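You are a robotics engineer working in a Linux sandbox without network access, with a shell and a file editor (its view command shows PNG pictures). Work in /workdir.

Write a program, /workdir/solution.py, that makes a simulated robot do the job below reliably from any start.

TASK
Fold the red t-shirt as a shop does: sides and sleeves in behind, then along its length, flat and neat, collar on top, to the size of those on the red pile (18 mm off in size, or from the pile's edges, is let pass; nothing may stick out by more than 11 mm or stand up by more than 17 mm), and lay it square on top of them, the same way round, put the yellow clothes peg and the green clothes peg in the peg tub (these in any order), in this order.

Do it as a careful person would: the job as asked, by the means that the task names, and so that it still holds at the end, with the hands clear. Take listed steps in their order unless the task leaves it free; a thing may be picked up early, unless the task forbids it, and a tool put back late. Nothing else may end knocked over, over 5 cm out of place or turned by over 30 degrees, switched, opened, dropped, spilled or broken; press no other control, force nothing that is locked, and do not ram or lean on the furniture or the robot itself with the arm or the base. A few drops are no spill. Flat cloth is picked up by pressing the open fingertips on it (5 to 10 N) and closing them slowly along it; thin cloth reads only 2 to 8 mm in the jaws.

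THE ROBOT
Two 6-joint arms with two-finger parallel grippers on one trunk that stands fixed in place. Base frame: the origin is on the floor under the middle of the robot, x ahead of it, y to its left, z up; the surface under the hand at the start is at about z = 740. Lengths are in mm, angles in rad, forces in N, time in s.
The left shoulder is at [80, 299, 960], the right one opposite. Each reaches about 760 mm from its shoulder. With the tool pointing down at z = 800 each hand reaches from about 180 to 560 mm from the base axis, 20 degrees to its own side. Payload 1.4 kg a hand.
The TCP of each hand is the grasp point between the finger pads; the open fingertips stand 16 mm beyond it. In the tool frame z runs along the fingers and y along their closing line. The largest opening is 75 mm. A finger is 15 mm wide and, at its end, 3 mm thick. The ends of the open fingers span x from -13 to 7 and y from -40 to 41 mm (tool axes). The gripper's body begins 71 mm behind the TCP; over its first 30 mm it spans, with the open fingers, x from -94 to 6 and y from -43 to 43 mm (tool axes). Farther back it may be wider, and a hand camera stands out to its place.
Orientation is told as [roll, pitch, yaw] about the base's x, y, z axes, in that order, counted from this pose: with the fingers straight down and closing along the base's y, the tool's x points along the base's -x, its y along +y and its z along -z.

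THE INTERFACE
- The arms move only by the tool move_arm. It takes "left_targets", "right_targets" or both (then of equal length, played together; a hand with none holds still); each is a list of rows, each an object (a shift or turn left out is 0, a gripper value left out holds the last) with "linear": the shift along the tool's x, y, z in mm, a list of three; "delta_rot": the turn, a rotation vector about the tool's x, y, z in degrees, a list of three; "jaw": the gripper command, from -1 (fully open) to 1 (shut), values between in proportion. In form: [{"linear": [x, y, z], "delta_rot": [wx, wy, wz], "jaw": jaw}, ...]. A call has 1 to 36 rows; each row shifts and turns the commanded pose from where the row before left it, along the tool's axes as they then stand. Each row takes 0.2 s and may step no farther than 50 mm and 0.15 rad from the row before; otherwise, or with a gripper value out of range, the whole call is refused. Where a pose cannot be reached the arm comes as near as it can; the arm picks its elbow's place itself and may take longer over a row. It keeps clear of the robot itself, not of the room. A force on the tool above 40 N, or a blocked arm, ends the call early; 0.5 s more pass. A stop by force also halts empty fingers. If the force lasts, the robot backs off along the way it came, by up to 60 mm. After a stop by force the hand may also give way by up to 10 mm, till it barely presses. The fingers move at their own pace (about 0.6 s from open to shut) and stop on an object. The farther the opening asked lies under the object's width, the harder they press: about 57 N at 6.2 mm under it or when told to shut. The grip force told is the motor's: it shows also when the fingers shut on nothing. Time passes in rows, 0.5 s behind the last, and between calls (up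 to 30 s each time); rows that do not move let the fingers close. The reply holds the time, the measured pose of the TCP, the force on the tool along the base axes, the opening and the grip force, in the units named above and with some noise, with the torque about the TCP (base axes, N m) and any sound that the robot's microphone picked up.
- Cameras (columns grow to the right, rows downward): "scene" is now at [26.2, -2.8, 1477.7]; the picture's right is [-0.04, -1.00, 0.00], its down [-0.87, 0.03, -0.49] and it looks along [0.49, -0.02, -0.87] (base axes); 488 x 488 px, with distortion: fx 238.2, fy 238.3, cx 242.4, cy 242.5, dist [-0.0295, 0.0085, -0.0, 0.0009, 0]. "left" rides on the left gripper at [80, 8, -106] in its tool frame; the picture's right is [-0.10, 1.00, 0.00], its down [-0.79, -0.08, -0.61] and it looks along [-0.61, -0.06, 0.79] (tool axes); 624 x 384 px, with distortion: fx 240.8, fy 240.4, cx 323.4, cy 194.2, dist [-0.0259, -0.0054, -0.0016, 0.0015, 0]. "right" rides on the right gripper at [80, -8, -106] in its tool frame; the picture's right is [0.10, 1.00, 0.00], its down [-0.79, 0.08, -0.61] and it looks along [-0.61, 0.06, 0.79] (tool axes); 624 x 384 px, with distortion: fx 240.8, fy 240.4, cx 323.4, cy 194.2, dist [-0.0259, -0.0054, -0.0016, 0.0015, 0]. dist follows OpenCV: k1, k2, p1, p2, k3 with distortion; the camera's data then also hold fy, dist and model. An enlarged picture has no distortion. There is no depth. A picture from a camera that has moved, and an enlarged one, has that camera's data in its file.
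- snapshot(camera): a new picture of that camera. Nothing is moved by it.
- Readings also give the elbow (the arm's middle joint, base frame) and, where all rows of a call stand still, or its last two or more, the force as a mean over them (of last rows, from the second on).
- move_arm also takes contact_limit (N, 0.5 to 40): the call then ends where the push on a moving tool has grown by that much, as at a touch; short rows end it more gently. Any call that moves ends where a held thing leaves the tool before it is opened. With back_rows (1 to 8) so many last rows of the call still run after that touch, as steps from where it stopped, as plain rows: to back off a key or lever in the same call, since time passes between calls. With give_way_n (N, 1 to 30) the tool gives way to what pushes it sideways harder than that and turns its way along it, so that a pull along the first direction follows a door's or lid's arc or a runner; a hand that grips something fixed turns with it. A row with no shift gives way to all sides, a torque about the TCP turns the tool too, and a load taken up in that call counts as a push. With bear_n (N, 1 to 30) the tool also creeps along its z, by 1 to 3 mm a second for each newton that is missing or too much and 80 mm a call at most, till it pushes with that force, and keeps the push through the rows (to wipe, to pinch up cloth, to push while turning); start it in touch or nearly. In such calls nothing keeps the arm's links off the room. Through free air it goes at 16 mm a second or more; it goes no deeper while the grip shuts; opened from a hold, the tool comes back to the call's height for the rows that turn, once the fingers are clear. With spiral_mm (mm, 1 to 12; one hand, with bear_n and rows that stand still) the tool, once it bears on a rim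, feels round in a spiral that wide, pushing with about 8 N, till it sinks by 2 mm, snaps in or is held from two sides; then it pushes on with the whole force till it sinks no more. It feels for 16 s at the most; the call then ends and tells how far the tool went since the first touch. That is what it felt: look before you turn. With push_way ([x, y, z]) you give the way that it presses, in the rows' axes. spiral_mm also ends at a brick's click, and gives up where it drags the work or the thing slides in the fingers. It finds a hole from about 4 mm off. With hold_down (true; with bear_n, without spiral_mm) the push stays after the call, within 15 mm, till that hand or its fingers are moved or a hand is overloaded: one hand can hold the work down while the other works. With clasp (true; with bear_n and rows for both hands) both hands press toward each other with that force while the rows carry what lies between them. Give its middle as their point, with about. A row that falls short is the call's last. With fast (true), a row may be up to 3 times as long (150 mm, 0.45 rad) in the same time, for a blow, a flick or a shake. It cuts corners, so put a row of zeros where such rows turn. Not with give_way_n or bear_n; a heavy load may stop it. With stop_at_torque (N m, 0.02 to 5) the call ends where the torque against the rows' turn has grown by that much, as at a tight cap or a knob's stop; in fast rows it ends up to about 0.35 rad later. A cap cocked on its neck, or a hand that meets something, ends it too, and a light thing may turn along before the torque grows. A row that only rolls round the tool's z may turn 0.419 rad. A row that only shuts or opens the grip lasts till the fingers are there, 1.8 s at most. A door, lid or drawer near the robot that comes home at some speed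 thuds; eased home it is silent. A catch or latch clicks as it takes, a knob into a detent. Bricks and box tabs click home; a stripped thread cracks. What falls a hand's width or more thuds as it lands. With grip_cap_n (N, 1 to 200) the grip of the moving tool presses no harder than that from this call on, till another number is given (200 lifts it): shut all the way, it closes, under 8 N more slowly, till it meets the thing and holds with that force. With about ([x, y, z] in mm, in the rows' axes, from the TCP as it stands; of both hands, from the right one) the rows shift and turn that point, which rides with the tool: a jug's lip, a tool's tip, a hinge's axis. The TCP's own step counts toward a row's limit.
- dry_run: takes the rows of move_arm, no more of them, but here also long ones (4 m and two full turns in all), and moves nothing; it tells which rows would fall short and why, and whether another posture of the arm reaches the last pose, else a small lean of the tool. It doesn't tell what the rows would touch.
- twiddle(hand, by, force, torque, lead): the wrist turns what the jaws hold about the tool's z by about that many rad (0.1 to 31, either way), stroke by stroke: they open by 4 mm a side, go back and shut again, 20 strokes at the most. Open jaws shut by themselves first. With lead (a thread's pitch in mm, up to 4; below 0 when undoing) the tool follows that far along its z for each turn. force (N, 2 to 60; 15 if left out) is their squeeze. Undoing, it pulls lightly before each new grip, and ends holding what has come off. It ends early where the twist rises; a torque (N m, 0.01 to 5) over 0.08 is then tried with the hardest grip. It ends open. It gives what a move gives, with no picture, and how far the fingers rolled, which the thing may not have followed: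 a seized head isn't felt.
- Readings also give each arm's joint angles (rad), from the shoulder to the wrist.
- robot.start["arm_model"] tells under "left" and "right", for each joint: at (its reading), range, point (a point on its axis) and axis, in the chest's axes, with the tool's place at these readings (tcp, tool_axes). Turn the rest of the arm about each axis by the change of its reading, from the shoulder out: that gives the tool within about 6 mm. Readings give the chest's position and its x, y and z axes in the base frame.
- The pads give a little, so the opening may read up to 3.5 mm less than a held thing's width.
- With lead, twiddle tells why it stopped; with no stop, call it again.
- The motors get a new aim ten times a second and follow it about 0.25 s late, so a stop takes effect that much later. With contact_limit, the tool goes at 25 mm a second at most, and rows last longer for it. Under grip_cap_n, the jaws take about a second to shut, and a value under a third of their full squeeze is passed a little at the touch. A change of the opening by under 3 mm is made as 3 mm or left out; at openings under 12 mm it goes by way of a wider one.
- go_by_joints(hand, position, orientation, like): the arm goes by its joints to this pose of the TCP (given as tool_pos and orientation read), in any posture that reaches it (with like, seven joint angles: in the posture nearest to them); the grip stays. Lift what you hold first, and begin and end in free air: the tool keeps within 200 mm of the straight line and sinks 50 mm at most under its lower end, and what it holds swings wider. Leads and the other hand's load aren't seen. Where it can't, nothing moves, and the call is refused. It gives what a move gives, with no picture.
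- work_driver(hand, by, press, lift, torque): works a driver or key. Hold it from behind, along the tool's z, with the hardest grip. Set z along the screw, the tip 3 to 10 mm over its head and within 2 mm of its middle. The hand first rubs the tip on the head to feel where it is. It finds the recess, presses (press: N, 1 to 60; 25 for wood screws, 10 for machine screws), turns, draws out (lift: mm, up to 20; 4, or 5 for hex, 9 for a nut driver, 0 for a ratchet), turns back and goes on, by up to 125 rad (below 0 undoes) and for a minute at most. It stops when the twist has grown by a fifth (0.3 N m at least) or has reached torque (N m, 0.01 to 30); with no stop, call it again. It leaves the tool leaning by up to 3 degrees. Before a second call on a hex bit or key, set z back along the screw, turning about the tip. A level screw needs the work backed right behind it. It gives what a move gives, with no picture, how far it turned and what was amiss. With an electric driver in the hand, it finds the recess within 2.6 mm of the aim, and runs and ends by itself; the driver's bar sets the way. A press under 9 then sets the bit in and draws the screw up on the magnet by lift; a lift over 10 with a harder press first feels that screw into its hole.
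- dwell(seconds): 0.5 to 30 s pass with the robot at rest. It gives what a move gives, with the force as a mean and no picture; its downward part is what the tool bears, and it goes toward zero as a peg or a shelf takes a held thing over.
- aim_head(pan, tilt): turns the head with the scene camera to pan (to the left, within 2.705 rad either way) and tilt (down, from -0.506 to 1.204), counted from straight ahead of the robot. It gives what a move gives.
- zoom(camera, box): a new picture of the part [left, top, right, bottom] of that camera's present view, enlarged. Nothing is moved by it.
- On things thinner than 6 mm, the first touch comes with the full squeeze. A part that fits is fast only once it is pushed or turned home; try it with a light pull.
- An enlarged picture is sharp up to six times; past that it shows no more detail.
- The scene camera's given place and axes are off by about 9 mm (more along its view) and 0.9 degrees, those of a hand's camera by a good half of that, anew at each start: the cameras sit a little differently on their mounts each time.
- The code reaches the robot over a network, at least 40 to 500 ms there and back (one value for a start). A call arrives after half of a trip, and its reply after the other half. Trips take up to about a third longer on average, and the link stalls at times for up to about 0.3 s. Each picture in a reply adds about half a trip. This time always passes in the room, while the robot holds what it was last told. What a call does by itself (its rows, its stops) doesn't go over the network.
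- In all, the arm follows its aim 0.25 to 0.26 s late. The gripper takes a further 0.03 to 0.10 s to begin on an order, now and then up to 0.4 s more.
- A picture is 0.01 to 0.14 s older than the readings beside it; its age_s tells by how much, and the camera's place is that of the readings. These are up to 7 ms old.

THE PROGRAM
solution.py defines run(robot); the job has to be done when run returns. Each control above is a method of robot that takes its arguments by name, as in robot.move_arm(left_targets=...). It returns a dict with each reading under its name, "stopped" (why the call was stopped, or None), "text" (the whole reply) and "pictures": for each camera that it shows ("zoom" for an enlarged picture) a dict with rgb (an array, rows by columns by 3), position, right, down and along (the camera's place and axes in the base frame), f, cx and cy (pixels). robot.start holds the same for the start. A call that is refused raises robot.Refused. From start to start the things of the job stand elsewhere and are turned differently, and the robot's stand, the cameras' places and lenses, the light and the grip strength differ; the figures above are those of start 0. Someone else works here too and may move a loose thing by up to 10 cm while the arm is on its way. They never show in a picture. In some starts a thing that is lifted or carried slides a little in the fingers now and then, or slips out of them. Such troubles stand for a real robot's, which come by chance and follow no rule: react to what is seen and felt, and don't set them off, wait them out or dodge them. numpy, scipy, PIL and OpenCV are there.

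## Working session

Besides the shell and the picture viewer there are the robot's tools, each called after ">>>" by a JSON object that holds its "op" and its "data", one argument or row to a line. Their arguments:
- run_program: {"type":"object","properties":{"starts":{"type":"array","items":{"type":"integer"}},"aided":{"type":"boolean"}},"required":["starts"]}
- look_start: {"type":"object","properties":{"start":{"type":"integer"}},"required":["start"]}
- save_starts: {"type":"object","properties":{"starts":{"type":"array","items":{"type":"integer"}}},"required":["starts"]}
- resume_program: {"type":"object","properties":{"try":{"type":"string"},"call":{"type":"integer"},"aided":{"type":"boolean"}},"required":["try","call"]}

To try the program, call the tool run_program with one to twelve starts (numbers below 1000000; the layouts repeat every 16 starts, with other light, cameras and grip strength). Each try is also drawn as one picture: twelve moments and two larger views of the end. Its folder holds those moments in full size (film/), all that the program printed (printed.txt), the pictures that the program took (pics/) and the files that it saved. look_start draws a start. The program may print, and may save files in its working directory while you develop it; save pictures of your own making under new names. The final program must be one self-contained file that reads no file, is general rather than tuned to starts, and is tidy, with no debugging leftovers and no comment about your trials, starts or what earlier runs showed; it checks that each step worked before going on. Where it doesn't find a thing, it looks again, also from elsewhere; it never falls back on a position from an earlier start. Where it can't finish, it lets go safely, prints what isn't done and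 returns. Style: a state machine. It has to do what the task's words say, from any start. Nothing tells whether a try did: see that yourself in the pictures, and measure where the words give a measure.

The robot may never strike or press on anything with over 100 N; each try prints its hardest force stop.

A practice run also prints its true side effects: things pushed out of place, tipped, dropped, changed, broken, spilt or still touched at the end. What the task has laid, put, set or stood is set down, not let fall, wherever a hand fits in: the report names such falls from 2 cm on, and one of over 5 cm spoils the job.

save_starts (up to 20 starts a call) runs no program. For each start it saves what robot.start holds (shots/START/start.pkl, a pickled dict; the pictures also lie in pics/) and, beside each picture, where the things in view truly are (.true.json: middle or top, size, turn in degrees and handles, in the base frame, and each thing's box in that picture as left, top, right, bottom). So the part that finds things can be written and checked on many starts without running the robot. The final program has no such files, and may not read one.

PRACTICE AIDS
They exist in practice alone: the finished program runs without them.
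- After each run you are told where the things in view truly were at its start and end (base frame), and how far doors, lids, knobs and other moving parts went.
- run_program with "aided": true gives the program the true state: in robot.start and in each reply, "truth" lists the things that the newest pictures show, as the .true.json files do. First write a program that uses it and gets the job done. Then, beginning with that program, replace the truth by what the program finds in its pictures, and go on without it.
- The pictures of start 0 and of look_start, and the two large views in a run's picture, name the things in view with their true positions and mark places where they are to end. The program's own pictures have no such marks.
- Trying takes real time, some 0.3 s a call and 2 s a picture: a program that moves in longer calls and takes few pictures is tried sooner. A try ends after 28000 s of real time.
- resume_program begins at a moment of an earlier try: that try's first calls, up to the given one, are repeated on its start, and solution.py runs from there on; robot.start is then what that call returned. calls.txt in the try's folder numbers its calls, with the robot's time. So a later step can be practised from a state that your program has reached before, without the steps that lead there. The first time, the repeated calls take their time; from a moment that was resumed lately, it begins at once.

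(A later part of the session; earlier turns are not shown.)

View /tmp/a.png

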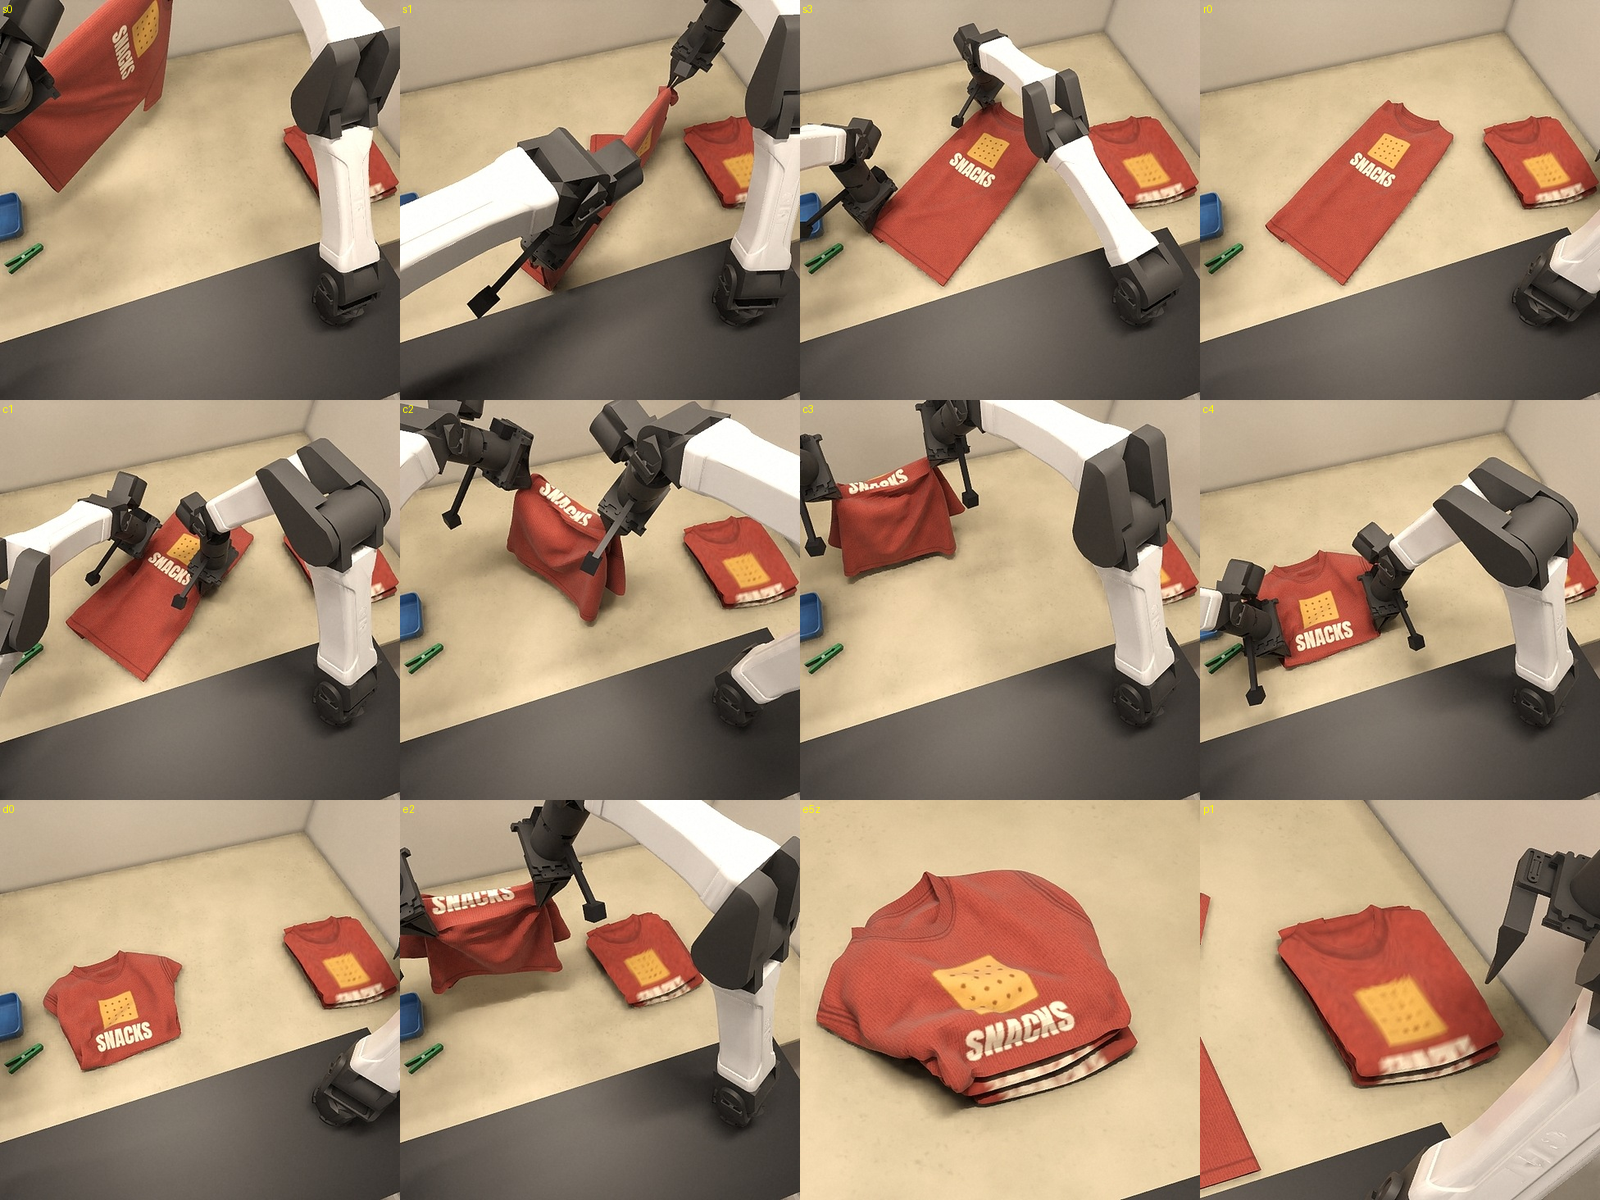

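```bash
cd /workdir && cat dev/t_fake.py dev/fake.py; grep -h "pinch widths\|hem width\|shoulder width" runs/023_start{0,2,3,6,7,9,15}/log.txt | paste - - - - ; for s in 0 2 3 6; do grep "=====" runs/023_start$s/log.txt | tr '\n' ' '; echo; done; grep -v "^  #" runs/023_start0/log.txt | grep -v truth | cut -c1-200 | head -70
```

```text
import sys; sys.path.insert(0,'/workdir/dev')
from fake import *
from layouts import PILE
import clear, clear2
PILE.update({3:(403,-647,1),10:(340,-651,16)})
RAD=np.array([45,45,47,43,22,14,13,15.]); BP=np.array([55.6,17,17,1,1,13.6,184,876,70,62,0,470])
os.makedirs('/tmp/f',exist_ok=True); os.chdir('/tmp/f'); open('log.txt','w')
m=load(); m.FAKE=True; del sys.modules['sol']
class F(Fake):
    def move_arm(s,**k):
        n=max(len(k.get(h+'_targets',[])) for h in s.A); G=[]
        for i in range(n):
            r=Fake.move_arm(s,**{a:v[i:i+1] for a,v in k.items() if a.endswith('targets')}); s.r['time_s']-=0.5
            q={h:np.array(r[h+'_joint angles'])[m.JOINTS] for h in s.A}
            G.append(min([clear.gap(s.A,q['left'],q['right'],RAD,True)]+[(lambda g:(g[0]+8,h+' '+g[1],g[2]))(clear2.bodygap(s.A[h],q[h],BP,True)) for h in s.A])+(i,))
        s.r['time_s']+=0.5
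        g=min(G); fr=sys._getframe(1); names=[]
        while fr:
            if fr.f_code.co_filename.endswith('solution.py') and fr.f_code.co_name not in ('g','send','run','follow'): names.append(f'{fr.f_code.co_name}:{fr.f_lineno}')
            fr=fr.f_back
        if g[0]<LIM: print('   gap',round(g[0]),*g[1:],n,*names)
        return dict(s.r)
LIM=float(os.environ.get('LIM',9))
for s in map(int,sys.argv[1:]):
    st=pickle.load(open(f'/workdir/shots/{s}/start.pkl','rb'))
    T={}
    for f in glob.glob(f'/workdir/shots/{s}/pics/*.true.json'):
        for t in json.load(open(f))['things']: T[t['name']]=t
    p=PILE.get(s,(420,-660,0)); T['folded red t-shirt']=dict(name='folded red t-shirt',centre=[p[0],p[1],771],yaw=p[2]-90)
    st['truth']=list(T.values()); t=T['red t-shirt']; hem=np.array(t['own_corners'])[:2,:2].mean(0)
    m.find_flat_shirt=lambda v: m.Frame(hem,m.bearing(np.array(t['neck'][:2])-hem))
    m.Eyes.fit_arms=lambda self,shots,shirt:(shirt,0); m.Eyes.fit_scene=lambda *a:0; m.Eyes.fit_mount=lambda *a:0
    m.survey_poses=lambda *a:[]
    m.fit_pattern=lambda v,o,g,*a:(g,1)
    def outline(view,z,pile):
        fr=sys._getframe(1); job=fr.f_locals['self']; name=fr.f_locals.get('name','c2')
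        P=m.Outline([m.SHIRT]).points; P[:,1]=np.clip(P[:,1],-107,107)
        if name[0]=='d': P[:,0]=np.maximum(P[:,0],255); return job.rest.world(P-[377,0])
        return job.strip.world(P+[0,8])
    m.cloth_outline=outline
    if not hasattr(m,'drag0'): m.drag0=m.Job.drag
    def drag(self,a,b,*k):
        m.drag0(self,a,b,*k); self.robot.piles.append(dict(centre=[*b.origin,771],yaw=np.degrees(b.angle)-90))
    m.Job.drag=drag
    try: print(s); m.run(F(m,st))
    except Exception as e:
        import traceback; print(s,traceback.format_exc()[-300:])
"""kinematic stand-in to catch coding errors before a real run"""
import sys,pickle,numpy as np,importlib.util,os,json,glob
def load(path='/workdir/solution.py'):
    sp=importlib.util.spec_from_file_location('sol',path); m=importlib.util.module_from_spec(sp); sys.modules['sol']=m; sp.loader.exec_module(m); return m
class Fake:
    class Refused(Exception): pass
    def __init__(s,m,st):
        s.m=m; s.start=st; s.A={h:m.Arm(h,st) for h in m.SIDES}; s.cmd={h:s.A[h].command for h in s.A}; s.r={k:v for k,v in st.items() if k not in('arm_model','truth')}; s.r.update(text='',stopped=None,time_s=0.); s.trace=[]
    def move_arm(s,**k):
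        n=0
        for h in s.A:
            rows=k.get(h+'_targets',[]); n=max(n,len(rows)); assert len(rows)<=36
            for row in rows:
                p,R=s.cmd[h]; d=np.array(row.get('linear',[0,0,0.])); w=np.radians(row.get('delta_rot',[0,0,0.]))
                assert np.linalg.norm(d)<=50 and np.linalg.norm(w)<=0.15
                s.cmd[h]=p,R=p+R@d,R@s.m.turn(w)
                q=s.A[h].unchain(p+R@s.m.TIP,R[None])[0]
                s.r[h+'_joint angles']=list(np.r_[q[:2],0,q[2:]])
                if 'jaw' in row: s.r[h+'_width']=max(3,(1-row['jaw'])*37.5)
        s.r['time_s']+=0.2*n+0.5
        return dict(s.r)
    def dry_run(s,**k): return dict(text='every row is in reach',stopped=None)
    def __getattr__(s,name):
        def f(**k):
            r=dict(s.r); P=dict(s.start['pictures']); P['zoom']=P['scene']; r['pictures']=P; return r
        return f
hem width 2.9	shoulder width 2.9	pinch widths [3.0, 1.8]	pinch widths [3.4, 2.4]
hem width 5.0	shoulder width 2.8	pinch widths [5.0, 2.8]	pinch widths [7.1, 3.1]
hem width 3.0	shoulder width 3.0	pinch widths [3.3, 3.3]	pinch widths [7.4, 2.2]
hem width 3.2	shoulder width 4.2	pinch widths [4.2, 4.1]	pinch widths [6.6, 3.6]
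hem width 3.3	shoulder width 2.6	pinch widths [3.3, 2.2]	pinch widths [4.1, 1.9]
hem width 4.2	shoulder width 2.7	pinch widths [4.8, 4.8]	pinch widths [4.9, 4.2]
hem width 2.8	shoulder width 4.6	pinch widths [5.8, 3.7]	
===== setup 0 ===== clear_pegs 84 ===== take_up 84 ===== fold_sides 110 ===== fold_length 124 ===== fetch_pile 154 ===== stack 170 ===== return_pile 201 
===== setup 0 ===== clear_pegs 84 ===== take_up 100 ===== fold_sides 121 ===== fold_length 135 ===== fetch_pile 165 ===== stack 181 
===== setup 0 ===== clear_pegs 84 ===== take_up 116 ===== fold_sides 137 ===== fold_length 151 ===== fetch_pile 181 ===== stack 197 ===== return_pile 228 
===== setup 0 ===== clear_pegs 84 ===== take_up 100 ===== fold_sides 116 ===== fold_length 130 ===== fetch_pile 160 ===== stack 176 ===== return_pile 207 
{'mid': (44, 14, 10), 'corner': ('side', (50, 15, 12)), 'press': 6, 'press_opening': 70, 'top_u': 455, 'lean': 0.2, 'slant': 0.82}
===== setup 0
misfit [ 6.4 10.6  5.6  1.7  0.9  2.9  3.   3.6  2.8  2.5  3.7  4.5  5.  12.4  2.7  1.   6.1  2.7  3.5  4.6  8.1  1.8  9.4  7.8]
shirt [ 196.8 -110.2] -1.813394092462561
piles [([363.0, -525.0, 771.0], -91.0), ([360.0, -534.0, 750.0], -93.0)]
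strip [293.1  71.7] -55.0 587.7706026931987 rest [422. -10.]
===== clear_pegs 84
green free 34.053497116026115
yellow free 184.7937998251417
===== take_up 84
pinch left [213.2  -3.2 744.9] [ -1.8 -20.1]
closed left [-2.2 -1.6  4.3] 5.0
hem width 2.9
pull 31
upper 215 130.63476133340626 [612.  -15.8] [626.8  -5.7] -0.07123692487414339 1.0
pull 8
upper 215 166.9156227484645 [606.8  -5.7] [597.5   0.5] 1.4629458536675386 1.0
pull 0
pinch right [597.5   0.5 746.2] [20.9 31.5]
closed right [-1.  -1.2 -2.9] 2.9
shoulder width 2.9
===== fold_sides 110
left at [ 416.   141.2 1105.7] err [-0.4 -6.1 -5. ] w 2.7 tool z [ 64.2  14.8 -75.3]
right at [ 675.9 -217.8 1152.4] err [  1.2   3.8 -16.8] w 2.7 tool z [ 84.8  26.2 -46. ]
left at [207.   -0.4 951.9] err [ 4.6 -0.2 -3.2] w 2.6 tool z [ 18.2   9.5 -97.9]
right at [ 460.  -367.3  951. ] err [-2.8  5.  -4. ] w 2.6 tool z [ 14.1  13.5 -98.1]
left at [378.4 116.  754.1] err [ 0.3 -2.4  1. ] w 2.6 tool z [-16.  -11.5 -98. ]
right at [ 632.4 -245.1  747.2] err [-2.   2.7 -5.8] w 2.6 tool z [ 29.7 -31.2 -90.2]
===== fold_length 124
widths [226.  224.4] edges [-111.7  114.4] [ 113.1 -113.9] length 484.9207678615816 hem slope -2.2949605907562476 angle -55.09715348885213
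pair 79.41994624605246 [array([ 0. , 28.6]), array([0. , 5.7])]
pinch left [521.3 -79.9 747.9] [-55.1  28.6]
pinch right [ 358.1 -193.8  745.2] [-55.1   5.7]
closed left [-7.9 -2.3 -1.9] 3.0
closed right [ 3.4  2.4 -0.6] 1.8
pinch widths [3.0, 1.8]
left at [ 518.4  -82.  1005. ] err [ 0.6  0.2 -1. ] w 3.0 tool z [ 27.9 -68.7 -67.1]
right at [ 361.9 -191.2  999.8] err [ 0.8  0.4 -6.1] w 1.8 tool z [ 39.4  -7.  -91.7]
left at [ 571.9   84.3 1004.3] err [-4.  -1.2 -1.8] w 3.0 tool z [ 62.7 -27.8 -72.8]
right at [ 573.4 -105.5  995.4] err [ -2.5   0.1 -10.5] w 1.8 tool z [ 62.   25.9 -74.1]
left at [311.6  84.7 754. ] err [ 7.7 -0.9  1.9] w 3.0 tool z [  7.4 -30.5 -94.9]
right at [ 307.2 -104.3  751.9] err [ 3.3  1.3 -0.1] w 1.8 tool z [  5.6  29.7 -95.3]
===== fetch_pile 154
packet [280.1  -1.7] 3.8385322390697056 width 282.4054181807411 slopes [-14.5  16.8  -3.8] edges [ 107.1 -113.2] size [266.1 331. ]
pressed [-3.8  4.4 -3. ] [-0.7  0.2  7.7]
drag miss [7.5 4.8] [-2.8 -3.8  7.8]
piles [([439.0, -298.0, 771.0], -82.0), ([438.0, -317.0, 750.0], -85.0)]
pile now [ 432.6 -311.8] 6.186605907537444
===== stack 170
pair 32.17030189807319 [array([0. , 2.9]), array([0. , 5.7])]
pinch left [281.9  90.8 746.8] [3.8 2.9]
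pinch right [294.6 -99.1 747.2] [3.8 5.7]
closed left [  3.5 -11.8  -2. ] 3.4
closed right [-4.3  7.  -1.6] 2.4
pinch widths [3.4, 2.4]
left at [ 414.3   91.3 1047.7] err [ 2.5 -2.2  0.6] w 3.4 tool z [ 31.4 -27.1 -91. ]
right at [ 422.5  -85.4 1048.5] err [-1.3 -0.8  1.5] w 2.2 tool z [ 27.7  31.4 -90.8]
left at [ 571.1 -211.9 1033.4] err [ -8.9  -5.8 -13.6] w 3.2 tool z [ 85.2 -42.5 -30.7]
right at [ 595.6 -377.5 1035.6] err [ -3.6   6.  -11.4] w 2.2 tool z [ 61.7  35.4 -70.3]
left at [ 316.1 -238.   791.8] err [ 6.5 -2.7 -1.2] w 3.2 tool z [ 11.8 -33.6 -93.5]
right at [ 326.3 -408.8  790.5] err [-2.5  3.9 -2.5] w 2.2 tool z [  1.6  31.2 -95. ]
piles [([439.0, -298.0, 771.0], -82.0), ([438.0, -317.0, 750.0], -85.0)]
===== return_pile 201
pressed [-6.5  1.7 -3.1] [0.9 0.2 6. ]
drag miss [  1.7 -10.1] [-0.5  3.2  4.4]
piles [([373.0, -521.0, 771.0], -91.0), ([365.0, -545.0, 750.0], -94.0)]
pile back [9.9 4.2] 0.0
```

```bash
cd /workdir && for s in 4 12 1; do echo == $s; grep -v "truth\|misfit\|snapshot" runs/023_start$s/log.txt | tail -14 | cut -c1-330; done; for s in 2 3 5 6 7 9 15; do echo == $s; grep "^pinch left\|^pull\|^upper\|^pinch right" runs/023_start$s/log.txt | head -9 | cut -c1-120 | tr '\n' ';'; echo; done
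```

```text
== 4
  #90 t=89.1 move_arm 1 {'grip_cap_n': 20} l:w18.5 F[-1.8, 1.0, 1.1]  
  #91 t=90.2 dwell  {'seconds': 0.5} l:w18.5 F[-1.2, 1.3, 0.3] r:w75.1 F[0.5, 0.0, 0.2]  
peg width 18.5
  #93 t=92.0 move_arm 5  l:w18.5 F[0.3, 0.4, 0.3]  
  #95 t=94.7 move_arm 10  l:w18.5 F[0.4, -0.3, -0.1]  
  #97 t=96.8 move_arm 7  l:w18.5 F[-0.1, 0.5, 3.1]  
  #98 t=97.8 move_arm 1 {'grip_cap_n': 200} l:w33.7 F[0.2, -0.3, -0.4]  
  #100 t=99.8 move_arm 6  l:w33.7 F[-0.3, 0.3, 0.0]  
yellow free 37.94700271249424
===== take_up 100
  #103 t=103.7 move_arm 14  l:w37.6 F[0.1, 0.0, -0.4]  
pinch left [ 242.4 -190.5  743.2] [27.2 -5.7]
  #104 t=103.7 dry_run 16    left hand would fall short: row 6, 7 (row 6: the arm would meet the robot's body; short by 7.0 mm and 0.017 rad; no clear posture reaches the last pose from here; it does with the tool turned by [-0.244, 0.087, 0.035] rad about the base axes)
trouble left hand would fall short: row 6, 7 (row 6: the arm would meet the robot's body; short by 7.0 mm and 0.017 rad; no clear posture reaches the last pose from here; it does with the tool turned by [-0.244, 0.087, 0.035] rad about the base axes)
== 12
  #109 t=120.7 move_arm 10  l:w3.1 F[-2.3, 1.1, -0.4]  
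pull 91
  #111 t=122.8 move_arm 7  l:w3.1 F[0.1, -0.3, -0.3]  
  #113 t=127.0 move_arm 17  r:w74.9 F[-3.9, -0.6, -0.2]  
upper 215.0 79.58889401309715 [638.6 -76. ] [645.4 -35.8] 8.023783530594821 1.0
pull 11
  #116 t=128.8 move_arm 4  l:w3.1 F[2.0, 0.0, 0.0]  
  #118 t=130.2 move_arm 3  r:w74.9 F[-4.5, -1.7, -0.9]  
upper 215.0 127.34460255032744 [622.6 -39. ] [628.4 -30.7] 9.927308081435008 1.0
pull 0
  #121 t=132.8 move_arm 8  r:w38.0 F[-0.6, 0.3, -0.5]  
pinch right [628.4 -30.7 746.5] [20.7 34.4]
  #122 t=132.8 dry_run 16    right hand would fall short: row 4, 5, 6, 7 (row 4: the arm would meet the other arm; short by 4.0 mm and 0.0 rad; no clear posture reaches the last pose from here; it does with the tool turned by [0.227, -0.122, 0.07] rad about the base axes)
trouble right hand would fall short: row 4, 5, 6, 7 (row 4: the arm would meet the other arm; short by 4.0 mm and 0.0 rad; no clear posture reaches the last pose from here; it does with the tool turned by [0.227, -0.122, 0.07] rad about the base axes)
== 1
  #78 t=87.1 move_arm 9  l:w74.9 F[-0.5, 0.7, 0.3]  
  #81 t=90.0 move_arm 9  l:w74.9 F[-0.2, 0.4, -0.8]  
shirt [ 181.3 -188.9] 1.1999519936455707
piles [([358.0, -585.0, 771.0], -85.0), ([360.0, -590.0, 750.0], -88.0)]
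  #83 t=90.0 zoom  {'camera': 'scene', 'box': [69, 188, 258, 376]}   
  #84 t=90.0 zoom  {'camera': 'scene', 'box': [289, 181, 408, 300]}   
strip [284.3  17.6] -47.5 610.7818459589704 rest [422. -10.]
===== clear_pegs 84
green free 27.428275448216425
yellow free -3.1181987703370595
park [300.  181.4] 23.99666433523528
  #86 t=99.2 move_arm 18  l:w55.1 F[-1.0, 1.0, -0.8]  
  #89 t=101.7 move_arm 7  l:w54.9 F[-1.4, 0.3, 3.3] stopped in row 7 (left hand): the force on the tool passed its limit at 40 N (the readings are from after the stop); the commanded pose is now the measured one stops so far: 1, the hardest at 40 N | stopped in row 7 (left hand): the force on the tool passed its limit at 40 N (t
trouble stopped in row 7 (left hand): the force on the tool passed its limit at 40 N (the readings are from after the stop); the commanded pose is now the measured one
== 2
pinch left [ 259.3 -158.8  742.8] [ 5.5 -2.9];pull 10;upper 237.29691513445084 30.0 [ 664.3 -160.2] [ 660.2 -148.5] 1.0092390886100535 1.0;pull 0;pinch right [ 660.2 -148.5  746.2] [10.2 31.5];pinch left [ 520.9 -106.3  748.2] [-50.7  31.5];pinch right [ 384.9 -217.6  745.2] [-50.7   5.7];pinch left [270.    2.7 749.5] [ 14.3 -25.8];pinch right [ 277.  -137.5  746.5] [-14.3  -0. ];
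== 3
pinch left [ 256.6 -140.1  743.5] [ 0.7 -8.6];pull 14;upper 230.59898014082034 30.0 [ 657.6 -135.5] [ 657.5 -122.9] 3.3268799792517183 1.0;pull 0;pinch right [ 657.5 -122.9  746.5] [12.5 34.4];pinch left [520.6 -87.3 747.9] [-49.7  28.6];pinch right [ 380.7 -205.7  745.2] [-49.7   5.7];pinch left [291.1  29.7 748.6] [-85.8  17.2];pinch right [ 291.4 -140.1  748.6] [86.  17.2];
== 5
pinch left [ 298.5 -178.1  744.2] [-19.3  14.3];pull 58;upper 228.45041372135654 30.0 [ 670.2 -191.8] [ 668.2 -154.9] 4.291123738978605 1.0;pull 0;pinch right [ 668.2 -154.9  746.5] [10.7 34.4];pinch left [ 522.  -142.5  748.7] [-58.7  37.2];pinch right [ 346.7 -205.6  745.2] [-70.2   5.7];pinch left [281.9 -20.6 748.6] [-86.3  17.2];pinch right [ 280.9 -202.2  748.6] [85.6 17.2];
== 6
pinch left [ 203.2 -140.3  745.9] [  5.6 -28.6];pull 0;pinch right [ 633.2 -141.   745.9] [10.8 28.6];pinch left [ 522.9 -122.2  748.5] [-42.7  34.4];pinch right [ 399.7 -255.7  745.2] [-42.7   5.7];pinch left [285.2  34.6 747.2] [-0.2  5.7];pinch right [ 284.6 -148.7  747.5] [-0.2 -8.6];
== 7
pinch left [208.  -90.3 745.9] [  2.3 -28.6];pull 1;upper 215 67.0610672340676 [636.6 -72.8] [644.1 -69.6] 2.7899027139184738 1.0;pull 0;pinch right [644.1 -69.6 746.5] [15.9 34.4];pinch left [523.8 -94.9 748.2] [-48.4  31.5];pinch right [ 381.5 -221.4  745.2] [-48.4   5.7];pinch left [286.9  81.  748.6] [-85.4  17.2];pinch right [ 288.6 -102.5  748.6] [86.5 17.2];
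== 9
pinch left [207.2  12.  745.9] [  3.9 -28.6];pull 47;upper 215 159.8949306216287 [581.3  37.4] [589.2  57.2] 10.680083338998054 1.0;pull 8;upper 215 194.09427106083993 [569.5  53.5] [560.4  66.8] 13.365146967579133 1.0;pull 0;pinch right [560.4  66.8 746.5] [29.4 34.4];pinch left [515.2 -32.6 747.9] [-56.5  28.6];pinch right [ 371.6 -127.6  745.5] [-62.3  -8.6];
== 15
pinch left [260.8  12.9 742.8] [-1.1 -2.9];pull 75;upper 215.0 127.20426199678953 [600.7   6.5] [617.3  38.6] 7.143791318699797 0.9753086419753086;pull 23;upper 215.0 189.43337862563612 [582.5  34.3] [586.5  54.5] 11.265574222650947 0.9629629629629629;pull 3;upper 215.0 214.01944278322014 [571.8  51.6] [558.3  56.8] 12.888325688551587 0.9753086419753086;pull 0;pinch right [558.3  56.8 746.2] [28.8 31.5];
```

```bash
cd /workdir && cat dev/clear.py dev/clear2.py dev/layouts.py | cut -c1-260
```

```text
import sys; sys.path.insert(0,'/workdir/dev')
from p1_core import *
NAMES=['upper','fore','wrist','neck','barrel','rail','cam','finger']
def spheres(arm,q):
    tcp,tool,p,ax=arm.chain(q); L=lambda a,b,n:np.linspace(a,b,n); T=lambda *v:tcp+tool@np.array(v,float)
    G=[L(p[1],p[2],10),L(p[2],p[3],10),L(p[3],p[4],4),L(p[4],T(-44,0,-150),3),L(T(-44,0,-150),T(-44,0,-110),3),
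       np.array([T(x,y,-85) for x in (-75,-44,-13) for y in (-42,0,42)]),L(T(0,0,-110),T(80,0,-106),5),L(T(-20,0,-60),T(-3,0,10),4)]
    return np.vstack(G),np.concatenate([[i]*len(g) for i,g in enumerate(G)])
RAD=np.array([45,45,45,40,40,22,22,15.])
def gap(A,ql,qr,rad=RAD,which=False):
    (a,i),(b,j)=spheres(A['left'],ql),spheres(A['right'],qr)
    M=np.linalg.norm(a[:,None]-b[None],axis=2)-rad[i][:,None]-rad[j][None]
    k=np.unravel_index(M.argmin(),M.shape)
    return (M.min(),NAMES[i[k[0]]],NAMES[j[k[1]]]) if which else M.min()
if __name__=='__main__':
    from t_probe import *
    H=[(A,Q['left'][f[0]-1],Q['right'][f[0]-1]) for A,k,Q,f,t in D if k=='pair' and f and 'other' in f[1]]
    r=least_squares(lambda r:np.r_[[gap(*h,r) for h in H],(r-RAD)/3],RAD,loss='soft_l1',f_scale=5).x; print(r)
    G=[gap(*h,r,True) for h in H]; print(np.percentile([g[0] for g in G],[0,5,25,50,75,95,100])); print([(round(g[0]),g[1],g[2]) for g in G if abs(g[0])>14]); print(Counter(g[1:] for g in G))
    P=[min(gap(A,Q['left'][i],Q['right'][i],r) for i in range(0,min(21,len(Q['left'])),2)) for A,k,Q,f,t in D if k=='pair' and not f]
    print(np.percentile(P,[0,2,5,10,25,50]))
    for A,k,Q,f,t in D[:0]: pass
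    B=[]
    for A,k,Q,f,t in D:
        if k=='body':
            s=list(Q)[0]; i=f[0]-1 if f else len(Q[s])-1
            if f and f[0]==1: continue
            tcp,tool=A[s].chain(Q[s][i])[:2]; pts=tcp+HAND_PARTS[:,:3]@tool.T
            g=np.maximum(pts[:,0]-165,pts[:,2]-838)-HAND_PARTS[:,3]; j=g.argmin()
            B.append((bool(f),round(g[j]),j,*pts[j].round(),*tcp.round()))
    B=np.array(B); h=B[B[:,0]==1]; print('hits',np.percentile(h[:,1],[0,5,25,50,75,90,95,100])); print(h[h[:,1]>12][:, 1:].astype(int))
    n=B[(B[:,0]==0)&(B[:,1]<-10)]; print('free though inside',np.sort(n[:,4]).astype(int)); print('hit y',np.sort(h[:,4])[[0,1,2,3,-3,-2,-1]])
import sys; sys.path.insert(0,'/workdir/dev')
from clear import *
def bodygap(arm,q,P,which=False):
    a,i=spheres(arm,q); k=i>=2; a,i=a[k],i[k]
    rad=np.r_[0,0,P[:6]][i]
    tcp,tool,p,ax=arm.chain(q)
    e=np.c_[a[:,0]-P[6],np.abs(a[:,1])-P[11],a[:,2]-P[7]]; plate=np.linalg.norm(np.maximum(e,0),axis=1)+np.minimum(e.max(1),0)-rad
    col=np.linalg.norm(a-np.c_[np.tile(arm.base+[P[10],0],(len(a),1)),np.clip(a[:,2],800,960)],axis=1)-rad-P[8]
    seg=p[2]-p[1]; t=np.clip((a-p[1])@seg/(seg@seg),0,1); up=np.linalg.norm(a-p[1]-t[:,None]*seg,axis=1)-rad-P[9]; up[i<3]=999
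    M=np.c_[plate,col,up]; k=np.unravel_index(M.argmin(),M.shape)
    return (M.min(),NAMES[i[k[0]]],('plate','col','upper')[k[1]]) if which else M.min()
P0=np.array([47,43,30,20,20,15,165,838,60,45,0.,490])
if __name__=='__main__':
    from t_probe import *
    H=[];F=[]
    for A,k,Q,f,t in D:
        if k=='body':
            s=list(Q)[0]
            if f and f[0]==1: continue
            if f: H.append((A[s],Q[s][f[0]-1],f[1]))
            else: F.append((A[s],Q[s][-1]))
    print(Counter(h[2] for h in H),len(F))
    r=least_squares(lambda r:np.r_[[bodygap(h[0],h[1],r)+5 for h in H],[min(0,bodygap(*h,r)) for h in F],(r-P0)/5],P0,loss='soft_l1',f_scale=5).x; print(r)
    G=[bodygap(h[0],h[1],r,True) for h in H]; print(np.percentile([g[0] for g in G],[0,5,25,50,75,95,100])); print(Counter(g[1:] for g in G))
    for g,h in zip(G,H):
        if abs(g[0]+5)>18: tcp,tool=h[0].chain(h[1])[:2]; print(round(g[0]),g[1:],h[0].side,tcp,tool[:,2]*10,tool[:,0]*10,h[1],h[2])
    print(np.sort([bodygap(*h,r) for h in F]))
import json,glob,numpy as np,cv2
PILE={0:(363,-525,-1),1:(358,-585,5),2:(455,-680,0),4:(370,-723,-2),5:(457,-684,-20),6:(436,-666,1),7:(347,-588,-12),8:(361,-420,2),9:(362,-474,13),12:(593,-609,-12),14:(362,-510,6),15:(383,-491,4)}
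def things(s):
    T={}
    for f in glob.glob(f'/workdir/shots/{s}/pics/*.true.json'):
        for t in json.load(open(f))['things']: T.setdefault(t['name'],t)
    return T
if __name__=='__main__':
    ims=[]
    for s in range(16):
        T=things(s); im=np.full((300,440,3),255,np.uint8)
        P=lambda p:np.int32(np.c_[(520-np.asarray(p)[:,1])/3.3,(950-np.asarray(p)[:,0])/3.3])
        def box(c,size,yaw,col):
            a=np.radians(yaw); R=np.array([[np.cos(a),np.sin(a)],[-np.sin(a),np.cos(a)]])
            cv2.polylines(im,[P(np.array([[1,1],[1,-1],[-1,-1],[-1,1]])*np.array(size[:2])/2@R+c[:2])],True,col,1)
        for y in range(-800,501,100): cv2.line(im,tuple(P([[0,y]])[0].tolist()),tuple(P([[950,y]])[0].tolist()),(235,235,235) if y else (170,170,170))
        for x in range(0,901,100): cv2.line(im,tuple(P([[x,-900]])[0].tolist()),tuple(P([[x,520]])[0].tolist()),(235,235,235))
        box(np.array([80,0]),[170,800],0,(0,0,0))
        c=np.array(T['red t-shirt']['own_corners'])[:,:2]; cv2.polylines(im,[P(np.vstack([c[:3],[T['red t-shirt']['neck'][:2]],c[3:]]))],True,(0,0,255))
        o=[]
        for n,col in (('yellow clothes peg',(0,160,200)),('green clothes peg',(0,160,0)),('peg tub',(255,0,0))):
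            if n in T: t=T[n]; box(np.array(t['centre']),t['size'],t['yaw'],col); o.append((t['centre'][:2],t['yaw']))
            else: o.append(None)
        pl=[t for n,t in T.items() if 'folded' in n]
        if s in PILE: box(np.array(PILE[s]),[244,215],PILE[s][2],(0,0,160))
        print(s,c[:2].mean(0),o,[(t['centre'],t.get('size')) for t in pl][:1])
        cv2.putText(im,str(s),(5,20),0,0.6,(0,0,0)); ims.append(im)
    cv2.imwrite('/tmp/a.png',np.vstack([np.hstack(ims[i:i+4]) for i in range(0,16,4)]))
```

```bash
cd /workdir && python3 dev/layouts.py | cut -c1-170
```

```text
0 [ 197. -104.] [([304.0, 363.0], 162.0), ([339.0, 225.0], -67.0), ([435.0, 290.0], -90.0)] []
1 [ 188.5 -188.5] [([345.0, 145.0], -109.0), ([238.0, 128.0], 124.0), ([435.0, 190.0], -90.0)] []
2 [ 247.5 -257. ] [([382.0, 193.0], 110.0), ([364.0, -13.0], -179.0), ([485.0, 140.0], -90.0)] []
3 [ 234. -245.] [([335.0, 137.0], -81.0), ([342.0, 43.0], -178.0), ([485.0, 140.0], -90.0)] []
4 [ 234. -295.] [([322.0, 144.0], -77.0), ([310.0, 54.0], -146.0), ([485.0, 90.0], -90.0)] []
5 [ 264.5 -281.5] [([337.0, 168.0], -113.0), ([391.0, 12.0], 108.0), ([535.0, 90.0], -90.0)] []
6 [ 184. -245.] [([217.0, 217.0], -1.0), ([281.0, 74.0], 4.0), ([435.0, 140.0], -90.0)] []
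7 [ 199.5 -199.5] [([282.0, 242.0], 173.0), ([350.0, 44.0], -141.0), ([435.0, 190.0], -90.0)] []
8 [234. -95.] [([362.0, 314.0], 3.0), ([265.0, 125.0], 168.0), ([485.0, 290.0], -90.0)] [([361.0, -420.0, 771.0], [215.0, 244.0, 21.0])]
9 [ 194.5 -100.5] [([219.0, 344.0], -113.0), ([264.0, 244.0], 26.0), ([435.0, 290.0], -90.0)] []
10 [ 184. -245.] [([241.0, 176.0], 33.0), ([301.0, 75.0], -15.0), ([435.0, 140.0], -90.0)] []
11 [ 234. -245.] [([349.0, 176.0], -128.0), ([269.0, 12.0], 141.0), ([485.0, 140.0], -90.0)] []
12 [ 284. -195.] [([299.0, 234.0], 112.0), ([440.0, 34.0], 178.0), ([486.0, 226.0], 57.0)] []
13 [ 234. -245.] [([330.0, 168.0], -107.0), ([379.0, 36.0], -4.0), ([485.0, 140.0], -90.0)] []
14 [192.5 -98.5] [([323.0, 427.0], -7.0), ([373.0, 141.0], -29.0), ([435.0, 290.0], -90.0)] []
15 [255.5 -89.5] [([366.0, 388.0], -112.0), ([297.0, 273.0], 60.0), ([485.0, 290.0], -90.0)] []
```

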